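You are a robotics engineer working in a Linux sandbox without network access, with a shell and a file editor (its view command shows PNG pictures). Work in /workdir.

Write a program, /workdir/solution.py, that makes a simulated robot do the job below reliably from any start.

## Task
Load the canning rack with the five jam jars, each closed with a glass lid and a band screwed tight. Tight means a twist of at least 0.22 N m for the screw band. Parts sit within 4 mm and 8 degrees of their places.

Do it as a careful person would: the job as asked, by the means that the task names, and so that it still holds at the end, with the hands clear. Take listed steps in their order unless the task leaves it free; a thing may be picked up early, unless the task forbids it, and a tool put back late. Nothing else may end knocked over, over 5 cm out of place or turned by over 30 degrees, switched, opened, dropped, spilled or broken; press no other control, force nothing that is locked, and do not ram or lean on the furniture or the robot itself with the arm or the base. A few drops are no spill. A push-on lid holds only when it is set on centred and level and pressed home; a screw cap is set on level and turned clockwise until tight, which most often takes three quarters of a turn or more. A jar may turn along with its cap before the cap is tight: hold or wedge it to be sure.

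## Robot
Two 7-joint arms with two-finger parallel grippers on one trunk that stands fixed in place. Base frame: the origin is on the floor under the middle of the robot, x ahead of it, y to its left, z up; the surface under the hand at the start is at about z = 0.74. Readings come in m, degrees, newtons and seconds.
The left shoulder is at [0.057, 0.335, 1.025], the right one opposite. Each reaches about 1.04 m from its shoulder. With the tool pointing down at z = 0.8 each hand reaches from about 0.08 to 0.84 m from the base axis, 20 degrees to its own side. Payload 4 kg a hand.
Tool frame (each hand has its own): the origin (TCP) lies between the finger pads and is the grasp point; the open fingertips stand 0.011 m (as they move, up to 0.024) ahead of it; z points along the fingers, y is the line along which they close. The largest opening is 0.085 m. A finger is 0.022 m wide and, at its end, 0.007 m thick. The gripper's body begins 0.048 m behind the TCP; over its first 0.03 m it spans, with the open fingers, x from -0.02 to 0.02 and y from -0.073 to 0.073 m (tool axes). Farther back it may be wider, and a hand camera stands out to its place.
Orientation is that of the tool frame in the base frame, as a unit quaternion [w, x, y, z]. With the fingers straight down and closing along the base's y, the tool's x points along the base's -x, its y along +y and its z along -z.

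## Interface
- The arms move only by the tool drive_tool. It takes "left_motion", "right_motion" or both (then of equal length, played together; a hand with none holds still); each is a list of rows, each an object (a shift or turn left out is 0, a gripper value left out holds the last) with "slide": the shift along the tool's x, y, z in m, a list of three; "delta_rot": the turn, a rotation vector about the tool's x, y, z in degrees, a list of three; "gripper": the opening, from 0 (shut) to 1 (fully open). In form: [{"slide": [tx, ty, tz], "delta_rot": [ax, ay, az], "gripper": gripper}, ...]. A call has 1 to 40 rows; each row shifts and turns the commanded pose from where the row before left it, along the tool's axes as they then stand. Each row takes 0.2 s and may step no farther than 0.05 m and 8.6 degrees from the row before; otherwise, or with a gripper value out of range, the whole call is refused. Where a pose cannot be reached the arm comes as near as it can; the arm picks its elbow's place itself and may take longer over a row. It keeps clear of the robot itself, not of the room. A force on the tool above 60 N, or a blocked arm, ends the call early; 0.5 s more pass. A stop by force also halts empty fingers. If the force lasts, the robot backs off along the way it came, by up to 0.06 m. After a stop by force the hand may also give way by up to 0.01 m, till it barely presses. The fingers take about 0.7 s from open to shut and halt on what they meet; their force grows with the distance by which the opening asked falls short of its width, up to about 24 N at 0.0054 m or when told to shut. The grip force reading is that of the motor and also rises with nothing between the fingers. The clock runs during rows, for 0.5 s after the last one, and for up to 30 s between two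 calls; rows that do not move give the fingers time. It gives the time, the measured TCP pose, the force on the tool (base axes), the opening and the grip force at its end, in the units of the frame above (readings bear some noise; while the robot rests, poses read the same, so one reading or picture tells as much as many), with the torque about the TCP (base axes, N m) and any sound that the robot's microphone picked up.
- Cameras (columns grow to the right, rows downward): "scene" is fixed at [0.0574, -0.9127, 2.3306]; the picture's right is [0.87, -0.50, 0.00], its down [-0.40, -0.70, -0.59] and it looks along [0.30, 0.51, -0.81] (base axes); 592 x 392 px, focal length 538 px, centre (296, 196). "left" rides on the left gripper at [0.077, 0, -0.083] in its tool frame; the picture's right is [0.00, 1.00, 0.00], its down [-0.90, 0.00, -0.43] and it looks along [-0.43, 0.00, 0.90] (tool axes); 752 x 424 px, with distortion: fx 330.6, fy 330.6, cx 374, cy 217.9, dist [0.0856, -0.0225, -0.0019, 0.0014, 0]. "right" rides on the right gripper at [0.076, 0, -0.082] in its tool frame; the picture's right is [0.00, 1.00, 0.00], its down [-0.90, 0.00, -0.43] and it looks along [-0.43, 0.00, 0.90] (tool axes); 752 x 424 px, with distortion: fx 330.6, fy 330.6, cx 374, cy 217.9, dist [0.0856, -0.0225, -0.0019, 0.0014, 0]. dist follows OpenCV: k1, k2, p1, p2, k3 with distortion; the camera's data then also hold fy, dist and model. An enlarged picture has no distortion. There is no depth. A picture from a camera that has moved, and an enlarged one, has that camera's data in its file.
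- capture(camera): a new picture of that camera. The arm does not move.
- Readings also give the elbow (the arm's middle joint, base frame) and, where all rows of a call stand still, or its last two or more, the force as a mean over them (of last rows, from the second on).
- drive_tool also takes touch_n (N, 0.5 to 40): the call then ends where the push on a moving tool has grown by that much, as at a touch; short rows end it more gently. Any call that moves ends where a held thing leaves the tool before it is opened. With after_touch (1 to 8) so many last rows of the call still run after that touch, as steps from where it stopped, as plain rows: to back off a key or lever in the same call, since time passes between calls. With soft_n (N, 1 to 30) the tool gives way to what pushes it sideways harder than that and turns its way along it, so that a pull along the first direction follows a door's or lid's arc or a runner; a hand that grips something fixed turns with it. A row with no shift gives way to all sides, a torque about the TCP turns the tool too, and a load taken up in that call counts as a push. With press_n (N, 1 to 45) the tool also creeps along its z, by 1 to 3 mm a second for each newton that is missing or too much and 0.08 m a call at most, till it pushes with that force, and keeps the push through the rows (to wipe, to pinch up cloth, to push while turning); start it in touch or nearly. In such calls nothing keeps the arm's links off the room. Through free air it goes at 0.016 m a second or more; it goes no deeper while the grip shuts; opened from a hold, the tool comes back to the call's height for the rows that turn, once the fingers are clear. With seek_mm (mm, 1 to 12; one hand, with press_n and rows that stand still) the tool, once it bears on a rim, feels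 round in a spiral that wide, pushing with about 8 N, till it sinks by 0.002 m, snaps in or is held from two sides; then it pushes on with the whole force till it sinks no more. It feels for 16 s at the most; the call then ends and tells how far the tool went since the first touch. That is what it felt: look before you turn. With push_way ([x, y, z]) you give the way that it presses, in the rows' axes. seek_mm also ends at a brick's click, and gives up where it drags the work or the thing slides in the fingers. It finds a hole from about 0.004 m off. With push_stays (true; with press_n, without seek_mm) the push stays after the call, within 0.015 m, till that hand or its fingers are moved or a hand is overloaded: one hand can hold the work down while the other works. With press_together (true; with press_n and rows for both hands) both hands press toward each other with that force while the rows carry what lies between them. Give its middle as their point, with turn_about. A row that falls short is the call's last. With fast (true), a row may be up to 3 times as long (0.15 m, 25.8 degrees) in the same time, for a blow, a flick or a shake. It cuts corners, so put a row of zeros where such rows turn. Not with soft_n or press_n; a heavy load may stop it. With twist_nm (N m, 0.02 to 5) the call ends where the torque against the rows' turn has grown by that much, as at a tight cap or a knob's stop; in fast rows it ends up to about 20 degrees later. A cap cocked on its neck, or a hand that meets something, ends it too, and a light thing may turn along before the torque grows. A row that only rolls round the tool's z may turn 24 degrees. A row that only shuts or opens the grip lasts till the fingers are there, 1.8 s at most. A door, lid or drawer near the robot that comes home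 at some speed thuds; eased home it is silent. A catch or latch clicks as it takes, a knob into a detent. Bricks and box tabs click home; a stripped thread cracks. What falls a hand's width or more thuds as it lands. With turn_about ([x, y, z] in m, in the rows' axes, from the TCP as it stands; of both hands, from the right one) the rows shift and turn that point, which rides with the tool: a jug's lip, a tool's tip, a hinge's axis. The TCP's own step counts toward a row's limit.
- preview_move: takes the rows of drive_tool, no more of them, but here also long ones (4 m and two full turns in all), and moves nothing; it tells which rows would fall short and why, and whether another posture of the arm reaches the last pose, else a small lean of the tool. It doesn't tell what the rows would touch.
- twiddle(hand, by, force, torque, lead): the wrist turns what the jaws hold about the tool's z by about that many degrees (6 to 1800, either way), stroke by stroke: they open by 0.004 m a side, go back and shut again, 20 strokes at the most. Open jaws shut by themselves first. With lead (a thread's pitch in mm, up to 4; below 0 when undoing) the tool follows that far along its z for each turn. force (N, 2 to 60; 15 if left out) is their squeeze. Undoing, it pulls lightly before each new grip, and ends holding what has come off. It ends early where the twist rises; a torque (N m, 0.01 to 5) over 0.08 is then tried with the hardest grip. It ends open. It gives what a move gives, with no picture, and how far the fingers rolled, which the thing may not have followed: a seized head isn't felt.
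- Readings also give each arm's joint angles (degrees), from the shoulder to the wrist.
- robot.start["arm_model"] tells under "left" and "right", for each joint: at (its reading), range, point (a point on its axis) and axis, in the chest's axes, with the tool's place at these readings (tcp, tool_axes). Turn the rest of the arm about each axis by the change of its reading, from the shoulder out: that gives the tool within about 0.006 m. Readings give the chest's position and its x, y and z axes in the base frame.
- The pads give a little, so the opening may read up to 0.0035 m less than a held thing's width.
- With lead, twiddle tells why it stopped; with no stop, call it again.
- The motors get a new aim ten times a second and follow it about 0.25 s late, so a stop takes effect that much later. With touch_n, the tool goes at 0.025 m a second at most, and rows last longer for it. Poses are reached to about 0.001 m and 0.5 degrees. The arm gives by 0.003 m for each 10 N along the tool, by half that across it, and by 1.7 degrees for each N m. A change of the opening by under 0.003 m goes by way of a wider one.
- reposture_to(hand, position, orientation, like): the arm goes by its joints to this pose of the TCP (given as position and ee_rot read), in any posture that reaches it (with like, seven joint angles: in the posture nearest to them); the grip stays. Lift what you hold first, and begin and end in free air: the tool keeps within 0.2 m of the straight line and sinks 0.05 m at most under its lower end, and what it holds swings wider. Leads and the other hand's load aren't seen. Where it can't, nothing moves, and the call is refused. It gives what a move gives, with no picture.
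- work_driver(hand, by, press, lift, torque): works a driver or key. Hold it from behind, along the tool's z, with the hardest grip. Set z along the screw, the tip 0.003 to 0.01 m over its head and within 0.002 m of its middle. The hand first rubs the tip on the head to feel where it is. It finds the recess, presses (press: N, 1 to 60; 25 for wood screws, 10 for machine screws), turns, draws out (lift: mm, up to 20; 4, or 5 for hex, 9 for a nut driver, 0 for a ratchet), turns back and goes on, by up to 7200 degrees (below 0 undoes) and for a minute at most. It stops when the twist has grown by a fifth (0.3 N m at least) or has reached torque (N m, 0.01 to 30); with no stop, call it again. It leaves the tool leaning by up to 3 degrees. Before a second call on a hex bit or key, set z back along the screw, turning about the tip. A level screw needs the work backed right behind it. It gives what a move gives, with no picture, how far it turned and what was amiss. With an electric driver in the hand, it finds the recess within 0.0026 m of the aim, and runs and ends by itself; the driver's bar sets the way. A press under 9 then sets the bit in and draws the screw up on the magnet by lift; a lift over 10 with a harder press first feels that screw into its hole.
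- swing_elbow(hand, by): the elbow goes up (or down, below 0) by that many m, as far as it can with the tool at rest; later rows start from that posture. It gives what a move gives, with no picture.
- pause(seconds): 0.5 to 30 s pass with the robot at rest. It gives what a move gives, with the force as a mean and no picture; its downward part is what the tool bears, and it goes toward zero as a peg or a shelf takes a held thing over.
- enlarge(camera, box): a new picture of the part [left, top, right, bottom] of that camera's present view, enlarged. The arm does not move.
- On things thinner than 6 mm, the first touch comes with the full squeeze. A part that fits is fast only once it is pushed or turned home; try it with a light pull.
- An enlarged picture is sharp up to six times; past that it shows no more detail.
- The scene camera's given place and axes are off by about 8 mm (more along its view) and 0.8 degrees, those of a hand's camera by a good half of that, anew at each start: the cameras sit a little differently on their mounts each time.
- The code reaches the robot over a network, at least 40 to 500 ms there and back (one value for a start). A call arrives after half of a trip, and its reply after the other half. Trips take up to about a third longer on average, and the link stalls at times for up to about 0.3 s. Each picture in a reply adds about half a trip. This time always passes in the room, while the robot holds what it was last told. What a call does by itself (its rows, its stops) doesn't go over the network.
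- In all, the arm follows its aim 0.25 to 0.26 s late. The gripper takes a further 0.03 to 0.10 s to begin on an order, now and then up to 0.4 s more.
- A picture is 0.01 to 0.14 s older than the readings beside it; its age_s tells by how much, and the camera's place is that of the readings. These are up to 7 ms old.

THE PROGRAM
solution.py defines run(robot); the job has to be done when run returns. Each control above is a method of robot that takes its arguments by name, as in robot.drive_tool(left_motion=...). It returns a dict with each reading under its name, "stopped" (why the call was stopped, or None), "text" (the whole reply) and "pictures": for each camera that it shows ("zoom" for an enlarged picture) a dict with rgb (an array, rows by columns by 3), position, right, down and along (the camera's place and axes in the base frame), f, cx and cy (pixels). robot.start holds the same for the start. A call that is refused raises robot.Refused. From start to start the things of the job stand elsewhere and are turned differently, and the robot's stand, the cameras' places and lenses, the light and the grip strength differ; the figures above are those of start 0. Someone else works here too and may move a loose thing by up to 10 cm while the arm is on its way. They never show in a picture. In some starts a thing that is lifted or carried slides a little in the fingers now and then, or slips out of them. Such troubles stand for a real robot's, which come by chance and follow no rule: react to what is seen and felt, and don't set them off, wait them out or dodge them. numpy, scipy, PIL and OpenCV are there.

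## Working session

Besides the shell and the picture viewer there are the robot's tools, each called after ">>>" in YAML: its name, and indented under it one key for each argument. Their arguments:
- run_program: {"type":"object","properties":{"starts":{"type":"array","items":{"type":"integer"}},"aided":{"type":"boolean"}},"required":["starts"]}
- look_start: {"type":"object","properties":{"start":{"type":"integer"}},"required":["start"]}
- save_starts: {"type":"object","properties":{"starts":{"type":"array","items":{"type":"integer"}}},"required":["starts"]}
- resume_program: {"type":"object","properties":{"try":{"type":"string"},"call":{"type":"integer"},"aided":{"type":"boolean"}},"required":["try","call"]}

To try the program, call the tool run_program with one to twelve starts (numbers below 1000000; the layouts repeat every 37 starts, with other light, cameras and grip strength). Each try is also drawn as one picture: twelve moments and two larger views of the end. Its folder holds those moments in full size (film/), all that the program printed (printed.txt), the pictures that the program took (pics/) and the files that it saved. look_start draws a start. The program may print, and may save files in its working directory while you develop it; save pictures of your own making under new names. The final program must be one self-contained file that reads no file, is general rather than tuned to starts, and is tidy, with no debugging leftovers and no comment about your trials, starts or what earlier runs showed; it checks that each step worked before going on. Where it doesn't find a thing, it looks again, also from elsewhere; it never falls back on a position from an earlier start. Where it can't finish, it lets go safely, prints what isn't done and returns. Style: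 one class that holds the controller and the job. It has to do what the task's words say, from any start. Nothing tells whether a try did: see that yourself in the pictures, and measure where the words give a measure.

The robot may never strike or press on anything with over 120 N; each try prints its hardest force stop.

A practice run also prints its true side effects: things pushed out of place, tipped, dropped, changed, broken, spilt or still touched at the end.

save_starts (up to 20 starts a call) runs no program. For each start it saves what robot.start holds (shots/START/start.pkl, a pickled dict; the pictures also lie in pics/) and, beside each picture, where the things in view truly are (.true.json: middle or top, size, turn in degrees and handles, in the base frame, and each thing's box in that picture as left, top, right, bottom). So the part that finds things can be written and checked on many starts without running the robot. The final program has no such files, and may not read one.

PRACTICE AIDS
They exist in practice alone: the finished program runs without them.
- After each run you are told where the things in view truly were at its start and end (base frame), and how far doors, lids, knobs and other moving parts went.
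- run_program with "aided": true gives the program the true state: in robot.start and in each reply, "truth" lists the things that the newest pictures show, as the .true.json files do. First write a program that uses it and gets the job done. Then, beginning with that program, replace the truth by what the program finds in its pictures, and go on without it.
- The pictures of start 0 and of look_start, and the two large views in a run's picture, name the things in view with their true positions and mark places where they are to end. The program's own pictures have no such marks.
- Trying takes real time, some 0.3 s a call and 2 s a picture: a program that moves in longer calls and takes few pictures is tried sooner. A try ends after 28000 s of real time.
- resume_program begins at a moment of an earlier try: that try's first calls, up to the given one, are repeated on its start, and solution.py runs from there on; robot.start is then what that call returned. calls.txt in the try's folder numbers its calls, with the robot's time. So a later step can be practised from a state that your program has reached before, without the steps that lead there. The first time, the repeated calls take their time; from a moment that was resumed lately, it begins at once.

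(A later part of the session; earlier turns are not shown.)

```bash
cd /workdir && ls && ls dev tmp runs && cat dev/a1.py
```

```text
dev
pics
runs
shots
solution.py
start0
tmp
dev:
a1.py
e1.py
e2.py
e3.py
e4.py
e5.py
e6.py
lib.py
mont.py
vis.py

runs:
003_start2
004_start2
005_start0
006_start0
007_start0
008_start0
009_start0
010_start1
010_start12
010_start6
011_start1
011_start12
011_start23
011_start6

tmp:
a.png
corr2.npy
sc0.png
sc1.png
sc2.png
sc3.png
sum.py
t1.py
t2.py
t3.py
t4.py
import numpy as np, cv2, pickle
from scipy.spatial.transform import Rotation
np.set_printoptions(precision=4, suppress=True, linewidth=200)
UP=np.array([0,0,1.]); SIDE={'left':1,'right':-1}
RADIUS={'jar':0.027,'lid':0.023,'band':0.028}; HEIGHT={'jar':0.086,'lid':0.016,'band':0.024}
GRIP={'jar':(0.056,0.040),'lid':(0.0115,0.0035),'band':(0.015,0.004)}
SEAT={'jar':0.005,'lid':0.084,'band':0.085}
class Canner:
    def __init__(s,robot):
        s.robot=robot; s.now=robot.start; s.table=0.74; s.log=[]
        s.shoulder={h:np.array([0.057,0.335*k,1.025]) for h,k in SIDE.items()}
        s.aim={h:s.measured(h) for h in SIDE}; s.busy=None; s.level=[0]*5
        s.truth=robot.start['truth']; s.held=None; s.n=0
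    # truth
    def upd(s,r,h=None,tag=''):
        s.n+=1
        from scipy.optimize import linear_sum_assignment as lsa
        old=s.truth; new=[t for t in r['truth'] if t['name']!='leaflet']; s.truth=list(old)
        if new:
            for a,b in zip(*lsa([[np.linalg.norm(np.subtract(a['centre'],b['centre']))**0.5+9*(a['name']!=b['name']) for b in new] for a in old])): s.truth[a]=new[b]
        for i,(a,b) in enumerate(zip(old,s.truth)):
            if i!=s.held and (np.linalg.norm(np.subtract(a['centre'],b['centre']))>0.0035 or abs(a['tilt']-b['tilt'])>3): print('  MOVED call',s.n,s.now['t'],tag,i,a['name'],a['centre'],b['centre'],b['tilt'],a['yaw'],b['yaw'],h and s.now[h+'_position'])
        if s.held is not None and h:
            p,R=s.measured(h); t=s.truth[s.held]; rel=R.T@(t['centre']-p)
            if s.rel is not None and (np.linalg.norm(rel-s.rel)>0.0018 or t['tilt']>1): print('  SLIDE call',s.n,s.now['t'],tag,t['name'],s.rel,rel,t['tilt'],t['centre'],p,s.now[h+'_opening'],r['stopped'])
            s.rel=rel
    def things(s,k): return [(i,np.array(t['centre'])) for i,t in enumerate(s.truth) if t['name'].endswith(k)]
    def slots(s):
        i,c=s.things('rack')[0]; a=np.radians(s.truth[i]['yaw']+90+72*np.arange(5)); return c[:2]+0.07*np.c_[np.cos(a),np.sin(a)]
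    def look(s,h,tag):
        r=s.robot.capture(camera=h); s.upd(r,h,'look'); pic=dict(r['pictures'][h]); pic['rgb']=cv2.imencode('.png',pic['rgb'])[1]
        s.log.append(dict(tag=tag,cam=h,pic=pic,truth=s.truth,held=s.held,call=s.n,state={k:v for k,v in s.now.items() if k not in('pictures','truth')}))
    # motion
    @staticmethod
    def frame(heading,tilt):
        h,t=np.radians([heading,tilt]); out=np.array([np.cos(h),np.sin(h),0]); x=np.cos(t)*out+np.sin(t)*UP; z=np.sin(t)*out-np.cos(t)*UP
        return np.column_stack([x,np.cross(z,x),z])
    def measured(s,h): return np.array(s.now[h+'_position']),Rotation.from_quat(np.roll(s.now[h+'_ee_rot'],-1)).as_matrix()
    def bearing(s,h,p): d=p[:2]-s.shoulder[h][:2]; return np.degrees(np.arctan2(d[1],d[0]))
    def pose(s,h):
        p,R=s.aim[h]; guess=s.bearing(h,p)-SIDE[h]*s.now[h+'_joint angles'][6]
        hd=np.degrees(np.arctan2(R[0,1],-R[1,1])); hd=guess+(hd-guess+180)%360-180
        return np.r_[p,hd,np.degrees(np.arctan2(R[2,0],-R[2,2]))]
    def stretch(s,h,p,R): return np.linalg.norm(p-0.3095*R[:,2]-s.shoulder[h])
    def bend(s,h,p,R):
        w=p-0.3095*R[:,2]-s.shoulder[h]; d=np.linalg.norm(w)
        dip=np.arccos(np.clip((d*d+0.3143**2-0.4208**2)/(2*d*0.3143),-1,1))-np.arcsin(w[2]/d); out=np.r_[w[:2]/np.hypot(*w[:2]),0]
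        fore=np.cos(dip)*out-np.sin(dip)*UP; under=-np.sin(dip)*out-np.cos(dip)*UP
        return np.degrees(np.arctan2(R[:,2]@under,R[:,2]@fore))
    def tidy(s,h):
        q=s.now[h+'_joint angles']; t=s.now['t']
        if abs(q[4])>100 or q[5]<0:
            p,R=s.aim[h]; b=s.bearing(h,p)
            try: s.now=s.robot.reposture_to(hand=h,position=p.tolist(),orientation=np.roll(Rotation.from_matrix(R).as_quat(),1).tolist(),like=[-SIDE[h]*b,35,0,q[3],0,55,-SIDE[h]*((s.pose(h)[3]-b+180)%360-180)])
            except s.robot.Refused as e: print(e)
        elif abs(q[2])>35: s.now=s.robot.swing_elbow(hand=h,by=0.3)
        else: return
        s.upd(s.now,h); print('   tidy',q,s.now[h+'_joint angles'],round(s.now['t']-t,1),(s.measured(h)[0]-s.aim[h][0])*1000); s.aim[h]=s.measured(h)
    def in_reach(s,h,p,R,far=0.726):
        w=p-0.3095*R[:,2]-s.shoulder[h]; d=np.hypot(*w[:2])
        lo,hi=np.sqrt(np.maximum(np.array([0.258,far])**2-w[2]**2,1e-4))
        return p+np.r_[w[:2]*(np.clip(d,lo,hi)/d-1),0]
    def row(s,h,p,R):
        p0,R0=s.aim[h]; s.aim[h]=(p,R)
        return {'slide':(R0.T@(p-p0)).tolist(),'delta_rot':Rotation.from_matrix(R0.T@R).as_rotvec(degrees=True).tolist()}
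    def path(s,h,poses,step=0.045,opening=None):
        rows=[]; a=s.pose(h)
        for b in poses:
            b=np.asarray(b,float); n=max(1,int(np.ceil(max(np.linalg.norm((b-a)[:3])/step,np.linalg.norm((b-a)[3:])/8))))
            for q in np.linspace(a,b,n+1)[1:]:
                R=s.frame(*q[3:]); rows.append(s.row(h,s.in_reach(h,q[:3],R),R))
            a=b
        if opening is not None: rows[0]['gripper']=opening/0.085
        return rows
    def drive(s,h,rows,**kw):
        for i in range(0,len(rows),40):
            s.now=s.robot.drive_tool(**{h+'_motion':rows[i:i+40]},**kw); s.upd(s.now,h,'drive')
            ex=[l[:170] for l in s.now['text'].split('\n') if not l.startswith(('t:','left_','right_','chest','left joints','right joints')) and 'as much as was asked' not in l]
            if ex: print('   !',s.n,ex,s.now[h+'_joint angles'])
            if s.now['stopped'] or 'out of reach' in s.now['text']:
                s.aim[h]=s.measured(h); return False
        return True
    def move(s,h,*poses,step=0.045,opening=None,**kw): return s.drive(h,s.path(h,poses,step,opening),**kw)
    def grip(s,h,o): s.drive(h,[{'gripper':o/0.085}]); return s.now[h+'_opening']
    def settle(s,h,pose,tol=0.0005):
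        for i in range(3):
            e=pose[:3]-s.measured(h)[0]
            if np.hypot(*e[:2])<tol and abs(e[2])<0.001: break
            s.drive(h,[s.row(h,s.aim[h][0]+e.clip(-.02,.02),s.aim[h][1])])
            s.aim[h]=(pose[:3].copy(),s.aim[h][1])
    def show(s,h,tag): print(tag,s.n,s.now['t'],h[0],s.measured(h)[0],s.pose(h)[3:].round(),s.now.get(h+'_mean force',s.now[h+'_contact_force']),s.now[h+'_wrist_torque'],s.now[h+'_opening'],s.now[h+'_finger_force'])
    def rise(s,h,z):
        q=s.pose(h); q[2]=max(q[2],z); return q
    def use(s,h):
        if s.busy not in(None,h): s.move(s.busy,s.rise(s.busy,0.9),[0.36,0.45*SIDE[s.busy],0.98,0,5])
        s.busy=h
    @staticmethod
    def tip(o): return np.sqrt(0.0572**2-(o/2-0.005)**2)-0.0327
    def pad(s,kind,tilt):
        t=np.radians(tilt); level,clear=GRIP[kind]; x=-0.006*np.sin(t)
        c=np.array([x,0,s.tip(2*RADIUS[kind])-(level-clear-(0.011+x)*np.sin(t))/np.cos(t)])
        return c+level*np.array([-np.sin(t),0,np.cos(t)])
    def body(s,o):
        t=s.tip(o); y=o/2
        half=[(x,y+dy,t-dz,r) for dy,dz,r,w in((0.004,0.004,0.004,0.007),(0.006,0.016,0.006,0.006),(0.009,0.03,0.009,0.005),(0.016,0.05,0.016,0.005)) for x in(-w,w)]+[(0,0.053,-0.068,0.02)]
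        return np.array(half+[(x,-y,z,r) for x,y,z,r in half]+[(0,0,z,0.046) for z in(-0.095,-0.14,-0.19,-0.25)]+[(0.082,0,-0.094,0.033),(0.055,0,-0.165,0.045)])
    def obstacles(s,but):
        o=[(*c[:2],RADIUS[k],c[2]+HEIGHT[k]/2) for k in RADIUS for i,c in s.things(k)]+[(*c,0.033,0.774) for c in s.slots()]
        return np.array([c for c in o if np.hypot(c[0]-but[0],c[1]-but[1])>0.02])
    def room(s,body,p,R,obs):
        c=p+body[:,:3]@R.T
        side=np.linalg.norm(c[:,None,:2]-obs[:,:2],axis=2)-obs[:,2]; over=c[:,None,2]-obs[:,3]
        return np.min(np.hypot(side.clip(0),over.clip(0))+np.maximum(side,over).clip(None,0)-body[:,3:])
    def at(s,point,off,hd,tilt): return np.r_[point-s.frame(hd,tilt)@off,hd,tilt]
    def stances(s,h,point,off,tilt,opening,lift):
        obs=s.obstacles(point); body=s.body(opening); b=s.bearing(h,point); out=[]
        for rel in range(-140,141,5):
            R=s.frame(b+rel,tilt); p=point-R@off
            if s.stretch(h,p,R)>0.262 and s.bend(h,p,R)>18 and max(s.stretch(h,p+k*UP,R) for k in(0,lift))<0.716: out.append((b+rel,s.room(body,p,R,obs),rel))
        return np.array(out).reshape(-1,3)
    def plan(s,h,kind,src,dst):
        best=(np.inf,)
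        for tilt in range(0,56,5):
            off=s.pad(kind,tilt); cost=abs(tilt)*(1 if tilt>0 else 3); hs=[]
            for pt,play in((src,0.024),(dst,0.01)):
                st=s.stances(h,pt,off,tilt,2*RADIUS[kind]+play,0.05)
                if not len(st): cost=np.inf; break
                c=np.maximum(0.008-st[:,1],0)*4000+np.maximum(0.03-st[:,1],0)*300+np.abs(st[:,2])*0.08; cost+=c.min(); hs.append(st[c.argmin(),0])
            if cost<best[0]: best=(cost,h,tilt,*hs)
        return best
    def arc(s,h,point,off,tilt,opening,lift):
        st=s.stances(h,point,off,tilt,opening,lift); st=st[st[:,1]>0.002]
        if not len(st): return None
        run=max(np.split(st,np.where(np.diff(st[:,2])>6)[0]+1),key=len); return run[-1,0],run[0,0]
    def viewpose(s,h,point,hd,tilt,angle,z):
        R=s.frame(hd,tilt); ray=R@[-np.sin(np.radians(angle)),0,np.cos(np.radians(angle))]; cam=R@[0.077,0,-0.083]
        p=point-ray*(z+cam[2]-point[2])/-ray[2]-cam
        return np.r_[s.in_reach(h,p,R,0.71),hd,tilt]
    def transfer(s,kind,k):
        S=s.slots()[k]; dst=np.r_[S,0.74+SEAT[kind]]; rack=s.things('rack')[0][1]
        home='left' if kind=='jar' else 'right'
        loose=[(i,c) for i,c in s.things(kind) if np.hypot(*(c-rack)[:2])>0.11 and s.truth[i]['tilt']<5]
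        if not loose: return None
        i,c=max(loose,key=lambda ic:np.hypot(*(ic[1]-s.shoulder[home])[:2]))
        for again in range(5):
            src=np.r_[s.truth[i]['centre'][:2],0.74]
            plan=min((s.plan(h,kind,src,dst) for h in SIDE),key=lambda p:p[0]-(12 if p[1:2]==(s.busy,) else 0)); print(kind,k,i,src,np.round(plan[0]),plan[1],np.round(plan[2:]))
            _,h,tilt,h0,h1=plan; s.use(h); again or s.tidy(h); off=s.pad(kind,tilt); w=2*RADIUS[kind]
            grasp=s.at(src,off,h0,tilt); hover=grasp+[0,0,0.075 if kind=='jar' else 0.055,0,0]; high=hover.copy(); high[2]=max(high[2],0.89)
            s.move(h,s.rise(h,0.89),high,hover,opening=w+0.026); s.look(h,'pick '+kind)
            if np.hypot(*(s.truth[i]['centre']-src)[:2])<0.002: break
        s.aim[h]=s.measured(h)
        s.move(h,grasp,step=0.02,touch_n=6); s.settle(h,grasp,0.001); o=s.grip(h,0); s.show(h,' grip')
        if abs(o-w)>0.004: s.grip(h,0.08); s.move(h,s.rise(h,0.89)); return False
        s.held=i; s.rel=None; s.look(h,'grasp '+kind)
        if kind=='band': h1,h2=s.arc(h,dst,off,tilt,w+0.008,0.03)
        z=grasp[2]+0.118
        view=s.viewpose(h,dst,h1,tilt,10,z)
        s.move(h,s.rise(h,z),step=0.03) and s.move(h,view,step=0.035); s.look(h,'place '+kind)
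        if abs(s.now[h+'_opening']-w)>0.004:
            s.show(h,' LOST'); s.held=None; s.grip(h,0.08); s.look(h,'lost'); print(s.truth[i]); s.move(h,s.rise(h,0.89)); return False
        p,R=s.measured(h); off2=R.T@(s.truth[i]['centre']-UP*HEIGHT[kind]/2-p)
        if np.linalg.norm(off2-off)>0.0015: off=off2
        dst[:2]=s.slots()[k] if kind=='jar' else min((c for j,c in s.things('jar')),key=lambda c:np.hypot(*(c-dst)[:2]))[:2]
        put=s.at(dst,off,h1,tilt); over=put+[0,0,0.036 if kind=='jar' else 0.012 if kind=='lid' else 0.02,0,0]; high=over.copy(); high[2]=z
        s.move(h,high,over,step=0.025); s.settle(h,over)
        s.move(h,put-[0,0,0.004,0,0],step=0.005,touch_n=5); s.show(h,' put'); print('    dz',round((s.measured(h)[0][2]-put[2])*1000,1),s.truth[i]['centre']-dst,s.truth[i]['tilt'])
        if kind=='band':
            s.state(k); s.turned[k]=s.turn(h,off,h1-h2,8); s.state(k)
        s.held=None; s.grip(h,w+0.01)
        q=s.rise(h,0.9); s.move(h,q,step=0.03); s.aim[h]=s.measured(h); s.look(h,'after '+kind); print('    end',s.truth[i]['centre']-dst,s.truth[i]['tilt'])
        return np.linalg.norm(s.truth[i]['centre']-dst-UP*HEIGHT[kind]/2)<0.008
    def state(s,k):
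        S=s.slots()[k]; t=[s.truth[min(s.things(n),key=lambda ic:np.hypot(*(ic[1][:2]-S)))[0]] for n in('jar','band','rack')]
        print('      rel',(t[1]['yaw']-t[0]['yaw']+180)%360-180,'z',t[1]['centre'][2],t[1]['tilt'],'jar',((t[0]['centre'][:2]-S)*1000).round(1),t[0]['yaw'],t[0]['tilt'],'rack',t[2]['centre'][:2],t[2]['yaw'])
    def turn(s,h,off,by,force,step=8.4,wait=2,**kw):
        q=s.pose(h); way=s.frame(*q[3:]).T@-UP
        if abs(q[4])<1:
            way=UP.copy(); step=step*2.5
        else: kw.update(turn_about=off.tolist(),push_way=way.tolist())
        n=int(np.ceil(by/step))
        s.drive(h,[{}]*wait+[{'delta_rot':(way*by/n).tolist()}]*n,press_n=force,**kw); s.aim[h]=s.measured(h); s.show(h,'  turn')
        return q[3]-s.pose(h)[3]
    def screw(s,k):
        S=s.slots()[k]; best=None
        for h in SIDE:
            for tilt in range(0,46,5):
                t=np.radians(tilt); off=np.array([-0.011*min(1,tilt/5),0,s.tip(0.036)])
                a=s.arc(h,np.r_[S,0.845],off,tilt,0.036,0.01)
                if a:
                    sc=min(a[0]-a[1],200)-2*tilt+(25 if h==s.busy else 0)
                    if best is None or sc>best[0]: best=(sc,h,tilt,off,a)
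        sc,h,tilt,off,(h1,h2)=best; print('screw',k,best); s.use(h); s.tidy(h)
        top=np.r_[S,0.847]
        s.move(h,s.rise(h,0.9),s.viewpose(h,top,h1,tilt,20,0.905),opening=0.035); s.look(h,'screw')
        for n in range(12):
            i,c=min(s.things('band'),key=lambda ic:np.hypot(*(ic[1][:2]-S))); top=c+0.012*UP
            over=s.at(top+0.004*UP,off,h1,tilt)
            s.move(h,over); s.aim[h]=s.measured(h); s.settle(h,over,0.001)
            s.move(h,over-[0,0,0.01,0,0],touch_n=4,step=0.005)
            left=490-s.turned[k]; by=min(left,h1-h2)
            if by>1: s.turned[k]+=s.turn(h,off,by,12); s.state(k)
            if h1-h2-max(by,0)>25:
                s.turn(h,off,10,45,step=2,wait=5); s.state(k)
                for j in range(5):
                    s.turn(h,off,3,45,step=1.5,wait=0); p,R=s.measured(h); print('      twist',round((s.now[h+'_wrist_torque']-np.cross(R@off,s.now[h+'_contact_force']))[2],2),end=''); s.state(k)
                break
            s.move(h,s.pose(h)+[0,0,0.014,0,0]); s.aim[h]=s.measured(h)
        s.move(h,s.rise(h,0.92),step=0.015); s.aim[h]=s.measured(h); s.look(h,'tight'); s.state(k)
    def run(s):
        for h in('right','left'):
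            s.use(h)
            for x in(0.42,0.68): s.move(h,[x,0.3*SIDE[h],1.05,0,25]); s.look(h,'survey')
        for h in('right','left'):
            s.use(h); c=np.r_[s.things('rack')[0][1][:2],0.745]; b=s.bearing(h,c)
            s.tidy(h)
            for rel,tilt,z in((85,25,0.92),(0,0,0.9),(-85,25,0.92),(-100,0,0.9)):
                s.move(h,s.viewpose(h,c,b+rel,tilt,18,z)); s.look(h,'calib')
        s.turned=[0]*5
        for kind in RADIUS:
            home='left' if kind=='jar' else 'right'
            for k in np.argsort(-np.linalg.norm(s.slots()-s.shoulder[home][:2],axis=1)):
                if s.level[k]!=list(RADIUS).index(kind): continue
                for i in range(3):
                    if s.transfer(kind,k): s.level[k]+=1; break
        for k in np.argsort(s.slots()[:,1]):
            if s.level[k]==3: s.screw(k)
def run(robot):
    c=Canner(robot)
    try: c.run()
    except Exception:
        import traceback; print(traceback.format_exc())
    pickle.dump(c.log,open('log.pkl','wb')); print('='*1500)
```

```bash
cd /workdir && cat dev/vis.py && cat tmp/t1.py && cat dev/mont.py
```

```text
import numpy as np, cv2, pickle
from scipy.spatial.transform import Rotation as Rot
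np.set_printoptions(precision=4, suppress=True, linewidth=200)
class Cam:
    def __init__(s,pic,corr=np.zeros(6)):
        s.rgb=pic['rgb']; R=np.array([pic['right'],pic['down'],pic['along']]).T
        u,_,vt=np.linalg.svd(R); R=u@vt
        s.p=np.array(pic['position'])+R@corr[:3]; s.R=R@Rot.from_rotvec(corr[3:]).as_matrix()
        s.f=pic['f']; s.fy=pic.get('fy',s.f); s.cx=pic['cx']; s.cy=pic['cy']; s.d=np.array(pic.get('dist',np.zeros(5)),float)
        s.K=np.array([[s.f,0,s.cx],[0,s.fy,s.cy],[0,0,1]])
    def proj(s,P):
        q=(np.asarray(P)-s.p)@s.R; x=q[...,0]/q[...,2]; y=q[...,1]/q[...,2]; k1,k2,p1,p2,k3=s.d
        r2=np.minimum(x*x+y*y,2.5); k=1+k1*r2+k2*r2**2+k3*r2**3
        return np.stack([s.f*(x*k+2*p1*x*y+p2*(r2+2*x*x))+s.cx, s.fy*(y*k+p1*(r2+2*y*y)+2*p2*x*y)+s.cy],-1)
    def ray(s,uv):
        n=cv2.undistortPoints(np.asarray(uv,float).reshape(-1,1,2),s.K,s.d).reshape(-1,2)
        return np.c_[n,np.ones(len(n))]@s.R.T
    def hit(s,uv,z):
        r=s.ray(uv); return s.p+r*((z-s.p[2])/r[:,2:3])
    def top(s,c,half,res):
        a=np.arange(-half,half+res/2,res); X,Y=np.meshgrid(c[0]+a,c[1]+a)
        uv=s.proj(np.stack([X,Y,np.full_like(X,c[2])],-1)).astype(np.float32)
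        return cv2.remap(s.rgb,uv[...,0],uv[...,1],cv2.INTER_CUBIC)
def q2m(q): return Rot.from_quat([q[1],q[2],q[3],q[0]]).as_matrix()
import sys; sys.path.insert(0,'dev')
from vis import *
from PIL import Image
from scipy.optimize import least_squares
from scipy.spatial import cKDTree
L=[l for l in pickle.load(open('runs/004_start2/log.pkl','rb')) if l['tag']=='rack']
c=np.array([0.679,-0.036,0.744])
for l in L:
    R=q2m(l['state']['right_ee_rot']); print(R.T@(l['pic']['position']-l['state']['right_position']), R.T@l['pic']['along'], l['pic']['age_s'])
for s in range(0,40,4):
    d=pickle.load(open(f'shots/{s}/start.pkl','rb'))
    for h in('left','right'):
        p=d['pictures'][h];R=q2m(d[h+'_ee_rot']); print(s,p['f'],p['cx'],p['cy'],p['dist'],R.T@(p['position']-d[h+'_position']),R.T@p['along'],d['pictures']['scene']['f'])
def dots(cam):
    res=0.0004; t=cam.top(c,0.12,res); g=t.mean(2).astype(np.float32)
    bg=cv2.medianBlur(g.astype(np.uint8),31).astype(np.float32)+1
    n,lab,st,ce=cv2.connectedComponentsWithStats((g/bg<0.62).astype(np.uint8))
    out=[]
    for i in range(1,n):
        w,h,a=st[i,2:5]
        if 9<=w<=15 and 9<=h<=15 and abs(w-h)<=2 and a>0.7*w*h:
            P=np.r_[c[:2]-0.12+ce[i]*res,c[2]]
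            if np.linalg.norm(P-c)<0.11: out.append(cam.proj(P))
    return np.array(out)
D=[dots(Cam(l['pic'])) for l in L]; print([len(d) for d in D])
def cost(x,th):
    P=[Cam(l['pic'],x[:6]).hit(d,x[6])[:,:2] for l,d in zip(L,D)]
    return P
best=None
for dx in np.arange(-.008,.009,.002):
  for dy in np.arange(-.008,.009,.002):
    x=np.r_[dx,dy,0,0,0,0,0.744]; P=cost(x,0); sc=sum(np.minimum(cKDTree(P[0]).query(p)[0],0.004).sum() for p in P[1:])
    if best is None or sc<best[0]: best=(sc,x)
x=best[1]
for th in(0.005,0.003,0.002):
    P=cost(x,0); M=[]
    for i in range(len(L)):
        for j in range(i):
            d,k=cKDTree(P[j]).query(P[i]); ok=np.where(d<th)[0]; M.append((i,j,ok,k[ok]))
    def f(x):
        C=[Cam(l['pic'],x[:6]) for l in L]
        return np.concatenate([(C[j].proj(C[i].hit(D[i][a],x[6]))-D[j][b]).ravel() for i,j,a,b in M if len(a)])
    r=least_squares(f,x,loss='soft_l1',f_scale=0.5,x_scale=0.001); x=r.x; print(x,np.std(r.fun),len(r.fun))
np.save('tmp/corr2.npy',x)
P=np.vstack(cost(x,0))
from scipy.cluster.hierarchy import fclusterdata
lab=fclusterdata(P,0.003,'distance'); Q=np.array([P[lab==k].mean(0) for k in set(lab) if (lab==k).sum()>1]); 
cc=c[:2].copy()
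rr=np.linalg.norm(Q-cc,axis=1); g=fclusterdata(rr[:,None],0.005,'distance')
cc=least_squares(lambda cc:np.concatenate([(lambda r:r-r.mean())(np.linalg.norm(Q[g==k]-cc,axis=1)) for k in set(g)]),cc).x; print(cc)
for k in set(g):
    d=Q[g==k]-cc; print(len(d),np.linalg.norm(d,axis=1).mean(),np.linalg.norm(d,axis=1).std(),np.round(np.sort((np.degrees(np.arctan2(d[:,1],d[:,0]))-175)%360),1))
ims=[np.mean([Cam(l['pic'],x[:6]).top(np.r_[cc,z],0.12,0.0004) for l in L],0).astype(np.uint8)[::-1] for z in (x[6],0.7725)]
Image.fromarray(np.hstack(ims)).save('tmp/a.png')
import sys
from PIL import Image, ImageDraw
out,cols,*fs=sys.argv[1:]; cols=int(cols)
sc=1
if fs[0].startswith('x'): sc=float(fs.pop(0)[1:])
ims=[Image.open(f).convert('RGB') for f in fs]
ims=[i.resize((int(i.width*sc),int(i.height*sc)),Image.LANCZOS) for i in ims]
w=max(i.width for i in ims); h=max(i.height for i in ims)
W=Image.new('RGB',(w*cols,h*((len(ims)+cols-1)//cols)))
for k,i in enumerate(ims):
    ImageDraw.Draw(i).text((3,3),fs[k].split('/')[-1],fill=(255,255,0)); W.paste(i,(w*(k%cols),h*(k//cols)))
W.save(out)
```

```bash
cd /workdir && cut -c1-230 runs/011_start6/printed.txt | head -150
```

```text
   tidy [-67.1, 6.8, -47.1, 115.1, 3.7, 55.6, 18.2] [-67.1, 6.8, -47.2, 115.1, 3.7, 55.6, 18.2] 0.9 [1.6 1.4 0.2]
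jar 0 9 [0.739 0.362 0.74 ] 14.0 left [ 10.   2. -26.]
 grip 33 66.6 l [0.7393 0.3617 0.8026] [ 2. 10.] [-0.46, 0.75, 0.36] [0.0, -0.01, 0.0] 0.0539 38.1
 put 41 77.9 l [0.7379 0.0047 0.8077] [-26.  10.] [-0.4, 0.0, -1.8] [0.01, 0.0, 0.0] 0.0539 38.2
    dz 0.1 [0.002 0.001 0.043] 0
    end [0.002 0.001 0.043] 0
jar 4 5 [0.606 0.453 0.74 ] 17.0 left [10. 12.  3.]
 grip 48 89.7 l [0.6066 0.4531 0.8022] [12. 10.] [0.07, 0.0, 0.09] [-0.02, 0.03, -0.02] 0.0541 38.6
 put 56 101.8 l [ 0.6879 -0.063   0.8072] [ 3. 10.] [-0.9, 0.8, -2.4] [0.01, -0.01, 0.02] 0.0541 38.7
    dz 0.5 [-0.0006 -0.0004  0.043 ] 0
    end [-0.0006 -0.0004  0.043 ] 0
jar 1 7 [0.579 0.192 0.74 ] 2.0 left [  0. -15. -23.]
 grip 63 113.1 l [0.5785 0.1918 0.8006] [-15.   0.] [0.22, -0.05, 0.12] [-0.01, -0.01, 0.01] 0.054 38.6
 put 70 121.8 l [0.6879 0.0707 0.8056] [-23.   0.] [0.1, 0.6, -1.4] [0.02, 0.01, 0.02] 0.054 38.3
    dz 0.5 [ 0.0004 -0.0006  0.043 ] 0
    end [ 0.0004 -0.0006  0.043 ] 0
jar 3 3 [0.538 0.305 0.74 ] 3.0 left [  0.  -4. -44.]
 grip 79 134.5 l [0.5376 0.3049 0.8001] [-4.  0.] [-0.09, 0.04, -0.06] [0.0, 0.02, -0.05] 0.0541 38.3
 put 88 147.3 l [ 0.6105 -0.0371  0.8052] [-44.   0.] [0.3, -0.3, 1.5] [0.05, -0.05, 0.07] 0.0541 38.5
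    dz 0.1 [0.0016 0.0001 0.043 ] 0
    end [0.0016 0.0001 0.043 ] 0
jar 2 1 [0.429 0.14  0.74 ] 10.0 left [  0. -28.  52.]
 grip 96 160.1 l [0.4291 0.1393 0.8006] [-28.   0.] [-0.01, 0.01, 0.25] [-0.02, 0.01, -0.01] 0.0544 38.4
 put 103 170.2 l [0.6089 0.0455 0.8058] [52.  0.] [0.3, 0.0, -2.8] [-0.04, -0.05, -0.02] 0.0544 38.4
    dz 0.7 [-0.0004 -0.0001  0.043 ] 0
    end [-0.0004 -0.0001  0.043 ] 0
lid 0 4 [ 0.82  -0.062  0.74 ] 31.0 right [20. -0. 27.]
   tidy [-75.1, 8.4, -56.3, 114.8, 6.7, 56.0, 16.2] [-75.1, 8.4, -56.3, 114.8, 6.7, 56.0, 16.2] 1.0 [-0.4 -2.7  0.5]
 grip 112 186.5 r [ 0.8166 -0.0617  0.7684] [-0. 20.] [-0.07, 0.09, -0.16] [-0.02, -0.03, 0.02] 0.0463 38.8
 put 121 196.0 r [0.7358 0.0038 0.8526] [27. 20.] [-0.5, -1.1, 0.2] [0.03, 0.03, -0.04] 0.0463 38.5
    dz 1.0 [0.001 0.    0.008] 0
    end [0.    0.    0.008] 0
lid 1 2 [ 0.742 -0.313  0.74 ] 18.0 right [15.  2. 33.]
   tidy [12.6, 59.8, -40.3, 49.3, 40.7, 60.7, -17.9] [21.0, 55.4, -14.0, 49.8, 14.0, 55.8, -6.3] 2.3 [ 0.3 -0.2  0.1]
 grip 129 208.2 r [ 0.7387 -0.3132  0.7679] [ 2. 15.] [0.26, -0.09, -0.11] [0.0, 0.02, 0.01] 0.0466 38.5
 put 136 218.5 r [0.686  0.0687 0.8517] [33. 15.] [-0.6, -0.3, -0.1] [0.0, 0.02, 0.02] 0.0466 38.5
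    dz 0.5 [0.001 0.001 0.008] 0
    end [0.001 0.001 0.008] 0
lid 4 8 [ 0.59  -0.194  0.74 ] 1.0 right [ 0. 15. 18.]
 grip 143 229.7 r [ 0.5906 -0.1934  0.7656] [15.  0.] [-0.09, 0.08, -0.02] [0.01, -0.03, -0.01] 0.0459 38.2
 put 152 240.0 r [ 0.6885 -0.0637  0.8526] [18.  0.] [0.4, 0.0, 1.0] [-0.02, 0.06, -0.02] 0.0459 38.0
    dz 4.0 [ 0.001 -0.001  0.011] 1
    end [0.001 0.    0.008] 0
lid 2 6 [ 0.597 -0.333  0.74 ] 2.0 right [ 0.  0. 55.]
 grip 159 250.2 r [ 0.5972 -0.3325  0.7644] [0. 0.] [0.13, 0.06, 0.14] [-0.04, 0.0, 0.02] 0.0453 38.8
 put 166 260.1 r [0.609  0.0456 0.8523] [55. -0.] [0.9, 0.2, 0.4] [0.02, -0.02, 0.03] 0.0453 38.5
    dz 3.2 [0.    0.001 0.012] 0
  MOVED call 167 261.2 drive 6 glass jar lid [0.609, 0.046, 0.836] [0.609, 0.046, 0.832] 0 179.0 178.0 [0.609, 0.0456, 0.8523]
    end [0.    0.001 0.008] 0
lid 3 10 [ 0.474 -0.108  0.74 ] 5.0 right [ 0. 59. 33.]
 grip 173 270.2 r [ 0.4744 -0.1083  0.7655] [59.  0.] [-0.03, -0.13, 0.07] [0.0, -0.01, -0.05] 0.0463 39.0
 put 180 277.5 r [ 0.6122 -0.0367  0.8522] [33.  0.] [0.7, 0.1, 0.2] [0.01, -0.01, 0.01] 0.0463 38.3
    dz 3.1 [0.001 0.    0.011] 1
    end [0.    0.    0.008] 0
band 0 11 [ 0.746 -0.153  0.74 ] 24.0 right [15. 65. 27.]
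 grip 189 288.7 r [ 0.7455 -0.1542  0.7665] [65. 15.] [-0.01, 0.16, 0.08] [0.0, 0.02, 0.02] 0.0564 38.9
 put 198 297.8 r [0.7376 0.004  0.851 ] [66. 15.] [0.2, 0.5, 0.6] [0.0, 0.03, -0.02] 0.0564 37.9
    dz 0.2 [0.    0.    0.012] 0
      rel -117.0 z 0.837 0 jar [2. 1.] 118.0 0 rack [0.666, 0.004] -90.0
  turn 199 300.9 r [0.7375 0.0056 0.8501] [-13.  15.] [-2.6, -0.6, 7.7] [0.02, -0.02, 0.04] 0.0564 38.4
      rel 164.0 z 0.836 0 jar [2. 1.] 117.0 0 rack [0.666, 0.004] -90.0
    end [0.    0.    0.011] 0
band 1 14 [ 0.764 -0.417  0.74 ] 21.0 right [15. -7. -7.]
 grip 208 313.6 r [ 0.7626 -0.4171  0.7654] [-7. 15.] [0.09, 0.01, -0.1] [0.01, 0.03, 0.01] 0.0565 38.8
 put 215 322.6 r [0.6887 0.0696 0.8499] [78. 15.] [-0.4, -0.4, 3.9] [-0.06, 0.16, -0.02] 0.0565 38.5
    dz -0.9 [0.    0.    0.012] 0
      rel 22.0 z 0.837 0 jar [1.4 0.4] 29.0 0 rack [0.666, 0.004] -90.0
  turn 216 326.0 r [0.6878 0.0719 0.8489] [-12.  15.] [0.6, -1.0, 5.5] [-0.08, 0.13, 0.04] 0.0562 39.5
      rel -67.0 z 0.836 0 jar [2.4 1.4] 28.0 0 rack [0.666, 0.004] -90.0
    end [0.001 0.001 0.011] 0
band 4 13 [ 0.502 -0.001  0.74 ] 7.0 right [ 0. 62. 18.]
 grip 224 338.2 r [ 0.5024 -0.0006  0.7638] [62.  0.] [0.08, -0.06, 0.08] [0.02, 0.01, 0.01] 0.0555 38.6
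 put 233 350.7 r [ 0.6886 -0.0633  0.8482] [164.   0.] [0.5, 0.5, 0.5] [0.09, 0.03, -0.01] 0.0555 38.7
    dz -0.5 [0.001 0.    0.012] 0
      rel 39.0 z 0.837 0 jar [ 1.4 -0.4] -159.0 0 rack [0.666, 0.004] -90.0
  turn 234 359.0 r [ 0.6884 -0.0625  0.845 ] [-116.   -0.] [0.2, -0.3, 6.8] [-0.06, 0.23, 0.02] 0.0555 39.0
      rel 126.0 z 0.833 0 jar [1.4 0.6] -166.0 0 rack [0.666, 0.004] -90.0
    end [0.001 0.001 0.008] 0
band 2 12 [ 0.521 -0.363  0.74 ] 2.0 right [ 0. -3. 55.]
 grip 242 371.8 r [ 0.5218 -0.3633  0.7634] [-3.  0.] [-0.1, 0.06, 0.25] [0.01, 0.04, 0.02] 0.0562 38.6
 put 251 385.1 r [0.6065 0.0463 0.8481] [174.  -0.] [0.3, 0.3, 0.3] [-0.05, 0.05, -0.03] 0.0562 39.0
    dz -0.7 [-0.001  0.     0.012] 0
      rel 86.0 z 0.837 0 jar [-1.4  0.9] -87.0 0 rack [0.666, 0.004] -90.0
  turn 252 393.5 r [0.6081 0.0453 0.8447] [-105.   -0.] [0.1, -2.3, 7.0] [-0.02, 0.17, -0.01] 0.0562 38.4
      rel 172.0 z 0.833 0 jar [-1.4  0.9] -92.0 0 rack [0.666, 0.004] -90.0
    end [-0.001  0.     0.008] 0
band 3 15 [ 0.495 -0.197  0.74 ] 5.0 right [ 0. 17. 33.]
 grip 259 406.2 r [ 0.4954 -0.1966  0.7641] [17.  0.] [-0.06, 0.08, 0.12] [-0.03, 0.02, -0.03] 0.056 38.1
 put 267 417.3 r [ 0.6117 -0.0367  0.849 ] [169.   0.] [0.7, -0.8, 0.3] [0.07, -0.02, 0.0] 0.056 38.1
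    dz 0.3 [0.    0.    0.012] 0
      rel 31.0 z 0.837 0 jar [2.6 0.1] 153.0 0 rack [0.666, 0.004] -90.0
  turn 268 425.6 r [ 0.6117 -0.0369  0.8454] [-111.    0.] [-2.4, -1.6, 7.6] [0.1, 0.23, 0.05] 0.056 37.9
      rel 112.0 z 0.833 0 jar [1.6 0.1] 152.0 0 rack [0.667, 0.004] -90.0
    end [0.    0.    0.008] 0
screw 4 (225, 'right', 0, array([-0.   ,  0.   ,  0.023]), (np.float64(163.33080516940103), np.float64(-116.66919483059898)))
  turn 278 448.6 r [ 0.6914 -0.062   0.8661] [-47.   0.] [-1.2, -1.4, 12.9] [0.0, 0.12, 0.03] 0.0351 2.0
      rel -55.0 z 0.831 0 jar [0.4 2.6] 174.0 0 rack [0.667, 0.004] -90.0
  turn 279 450.6 r [ 0.6925 -0.0632  0.8653] [-56.   0.] [-6.5, -5.8, 44.0] [-0.45, 0.81, 0.26] 0.0373 8.6
      rel -58.0 z 0.831 0 jar [1.4 1.6] 170.0 0 rack [0.667, 0.004] -90.0
  turn 280 451.4 r [ 0.693  -0.0634  0.8653] [-59.   0.] [-6.7, -5.9, 45.4] [-0.45, 0.9, 0.22] 0.0373 8.9
      twist 0.22      rel -58.0 z 0.831 0 jar [1.4 0.6] 170.0 0 rack [0.667, 0.005] -90.0
  turn 281 452.3 r [ 0.6937 -0.0642  0.8651] [-62.   0.] [-6.6, -6.4, 45.4] [-0.38, 0.84, 0.28] 0.0373 8.7
      twist 0.28      rel -58.0 z 0.831 0 jar [1.4 0.6] 169.0 0 rack [0.667, 0.005] -90.0
  turn 282 453.1 r [ 0.6937 -0.0646  0.8651] [-65.   0.] [-6.3, -6.7, 45.9] [-0.45, 0.82, 0.35] 0.0373 9.7
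      twist 0.35      rel -59.0 z 0.831 0 jar [1.4 0.6] 167.0 0 rack [0.667, 0.005] -90.0
  turn 283 453.9 r [ 0.694  -0.0651  0.8652] [-68.   0.] [-5.8, -8.1, 45.3] [-0.35, 0.87, 0.4] 0.0373 9.0
      twist 0.4      rel -58.0 z 0.831 0 jar [1.4 1.6] 166.0 0 rack [0.667, 0.005] -90.0
  turn 284 454.9 r [ 0.6944 -0.0655  0.8652] [-71.   0.] [-6.7, -7.6, 45.2] [-0.39, 0.89, 0.38] 0.0373 9.0
      twist 0.38      rel -59.0 z 0.831 0 jar [1.4 1.6] 165.0 0 rack [0.667, 0.005] -90.0
   ! 285 ['stopped in row 2 (right hand): the held thing left the tool; the commanded pose is now the measured one'] [23.6, 62.8, 3.8, 34.7, -3.3, 82.3, -92.8]
      rel -59.0 z 0.831 0 jar [0.4 1.6] 165.0 0 rack [0.667, 0.005] -90.0
screw 3 (225, 'right', 0, array([-0.   ,  0.   ,  0.023]), (np.float64(168.37192208050882), np.float64(-111.62807791949118)))
  turn 291 472.0 r [ 0.6142 -0.0379  0.8659] [-41.   1.] [-1.6, -3.2, 11.6] [-0.15, 0.19, 0.1] 0.0356 2.5
      rel -63.0 z 0.831 0 jar [0.6 1.1] 131.0 0 rack [0.667, 0.005] -90.0
  turn 292 474.0 r [ 0.6163 -0.0386  0.8652] [-51.   1.] [-6.5, -7.8, 44.7] [-0.53, 0.83, 0.23] 0.0374 8.6
      rel -66.0 z 0.831 0 jar [0.6 1.1] 131.0 0 rack [0.667, 0.005] -90.0
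  turn 293 474.8 r [ 0.6171 -0.0396  0.8653] [-54.   0.] [-5.1, -8.9, 44.6] [-0.6, 0.89, 0.31] 0.0374 8.6
      twist 0.31      rel -66.0 z 0.831 0 jar [0.6 1.1] 131.0 0 rack [0.667, 0.005] -90.0
  turn 294 475.7 r [ 0.6175 -0.0401  0.8652] [-57.   0.] [-6.1, -9.6, 45.4] [-0.55, 0.91, 0.3] 0.0374 9.0
      twist 0.3      rel -66.0 z 0.831 0 jar [0.6 1.1] 130.0 0 rack [0.667, 0.005] -90.0
  turn 295 476.5 r [ 0.6176 -0.0408  0.8653] [-60.   1.] [-5.5, -9.6, 44.8] [-0.5, 0.84, 0.33] 0.0374 8.7
      twist 0.33      rel -67.0 z 0.831 0 jar [0.6 1.1] 130.0 0 rack [0.667, 0.005] -90.0
  turn 296 477.3 r [ 0.6177 -0.0414  0.8653] [-63.   0.] [-5.3, -9.7, 44.2] [-0.47, 0.83, 0.28] 0.0374 8.4
      twist 0.28      rel -66.0 z 0.831 0 jar [0.6 1.1] 128.0 0 rack [0.667, 0.005] -90.0
  turn 297 478.2 r [ 0.6187 -0.0417  0.8651] [-66.   0.] [-4.6, -10.4, 45.5] [-0.49, 0.84, 0.37] 0.0374 8.8
      twist 0.37      rel -67.0 z 0.831 0 jar [0.6 2.1] 128.0 0 rack [0.667, 0.005] -90.0
   ! 298 ['stopped in row 2 (right hand): the held thing left the tool; the commanded pose is now the measured one'] [34.2, 52.7, 16.0, 57.8, -12.8, 71.1, -86.2]
      rel -67.0 z 0.831 0 jar [0.6 2.1] 128.0 0 rack [0.667, 0.005] -90.0
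screw 0 (np.float64(85.0), 'right', 20, array([-0.011,  0.   ,  0.023]), (np.float64(76.56505117707799), np.float64(-23.43494882292201)))
  turn 305 491.3 r [0.7441 0.0028 0.8713] [-23.  20.] [-2.3, -3.7, 10.9] [-0.18, 0.16, 0.0] 0.0357 2.4
      rel 74.0 z 0.834 0 jar [2. 1.] 116.0 0 rack [0.667, 0.005] -90.0
  turn 309 500.5 r [0.7426 0.0041 0.8701] [-23.  20.] [-2.0, -2.0, 12.8] [-0.15, 0.14, 0.02] 0.0356 1.9
      rel -23.0 z 0.833 0 jar [2. 1.] 116.0 0 rack [0.667, 0.005] -90.0
  turn 313 509.5 r [0.7436 0.0035 0.8689] [-24.  20.] [-2.9, -3.3, 10.8] [-0.15, 0.09, 0.04] 0.0354 2.8
      rel -114.0 z 0.832 0 jar [2. 1.] 116.0 0 rack [0.667, 0.005] -90.0
  turn 317 518.8 r [0.7428 0.0049 0.8681] [-23.  20.] [-1.3, -1.4, 12.0] [-0.15, 0.12, 0.03] 0.0352 1.5
      rel 150.0 z 0.831 0 jar [2. 2.] 115.0 0 rack [0.667, 0.005] -90.0
  turn 322 526.5 r [0.7392 0.0107 0.8679] [66. 20.] [-1.8, -1.0, 9.3] [-0.1, 0.08, 0.07] 0.0351 1.0
      rel 149.0 z 0.831 0 jar [1. 2.] 109.0 0 rack [0.667, 0.005] -90.0
   ! 323 ['stops so far: 1', 'stopped in row 10 (right hand): the arm was blocked; the commanded pose is now the measured one'] [17.1, 61.0, -14.2, 43.8, 0.6, 58.5, 34.1]
  turn 323 529.6 r [0.7417 0.0113 0.8683] [57. 21.] [-1.3, -1.1, 3.2] [-0.02, 0.07, -0.02] 0.0348 0.0
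      rel 145.0 z 0.831 0 jar [1. 2.] 106.0 0 rack [0.668, 0.005] -90.0
   ! 324 ['stops so far: 1'] [17.6, 60.3, -13.1, 45.3, 0.5, 56.5, 31.1]
  turn 324 530.6 r [0.7431 0.0116 0.8679] [54. 21.] [-3.7, -2.4, 14.0] [-0.03, 0.23, 0.08] 0.0354 2.1
      twist 0.08      rel 146.0 z 0.831 0 jar [1. 2.] 105.0 0 rack [0.668, 0.005] -90.0
   ! 325 ['stops so far: 1'] [18.2, 59.7, -12.2, 46.9, 0.4, 54.5, 28.2]
  turn 325 531.6 r [0.7441 0.0121 0.8679] [51. 22.] [-7.1, -4.4, 27.0] [-0.01, 0.39, 0.17] 0.0365 4.9
      twist 0.17      rel 145.0 z 0.831 1 jar [1. 2.] 103.0 1 rack [0.668, 0.005] -90.0
   ! 326 ['stops so far: 1'] [19.0, 59.0, -10.8, 48.5, 0.3, 52.4, 24.9]
  turn 326 532.7 r [0.7453 0.0137 0.8678] [48. 22.] [-11.9, -5.8, 38.7] [-0.13, 0.42, 0.12] 0.0377 9.7
```

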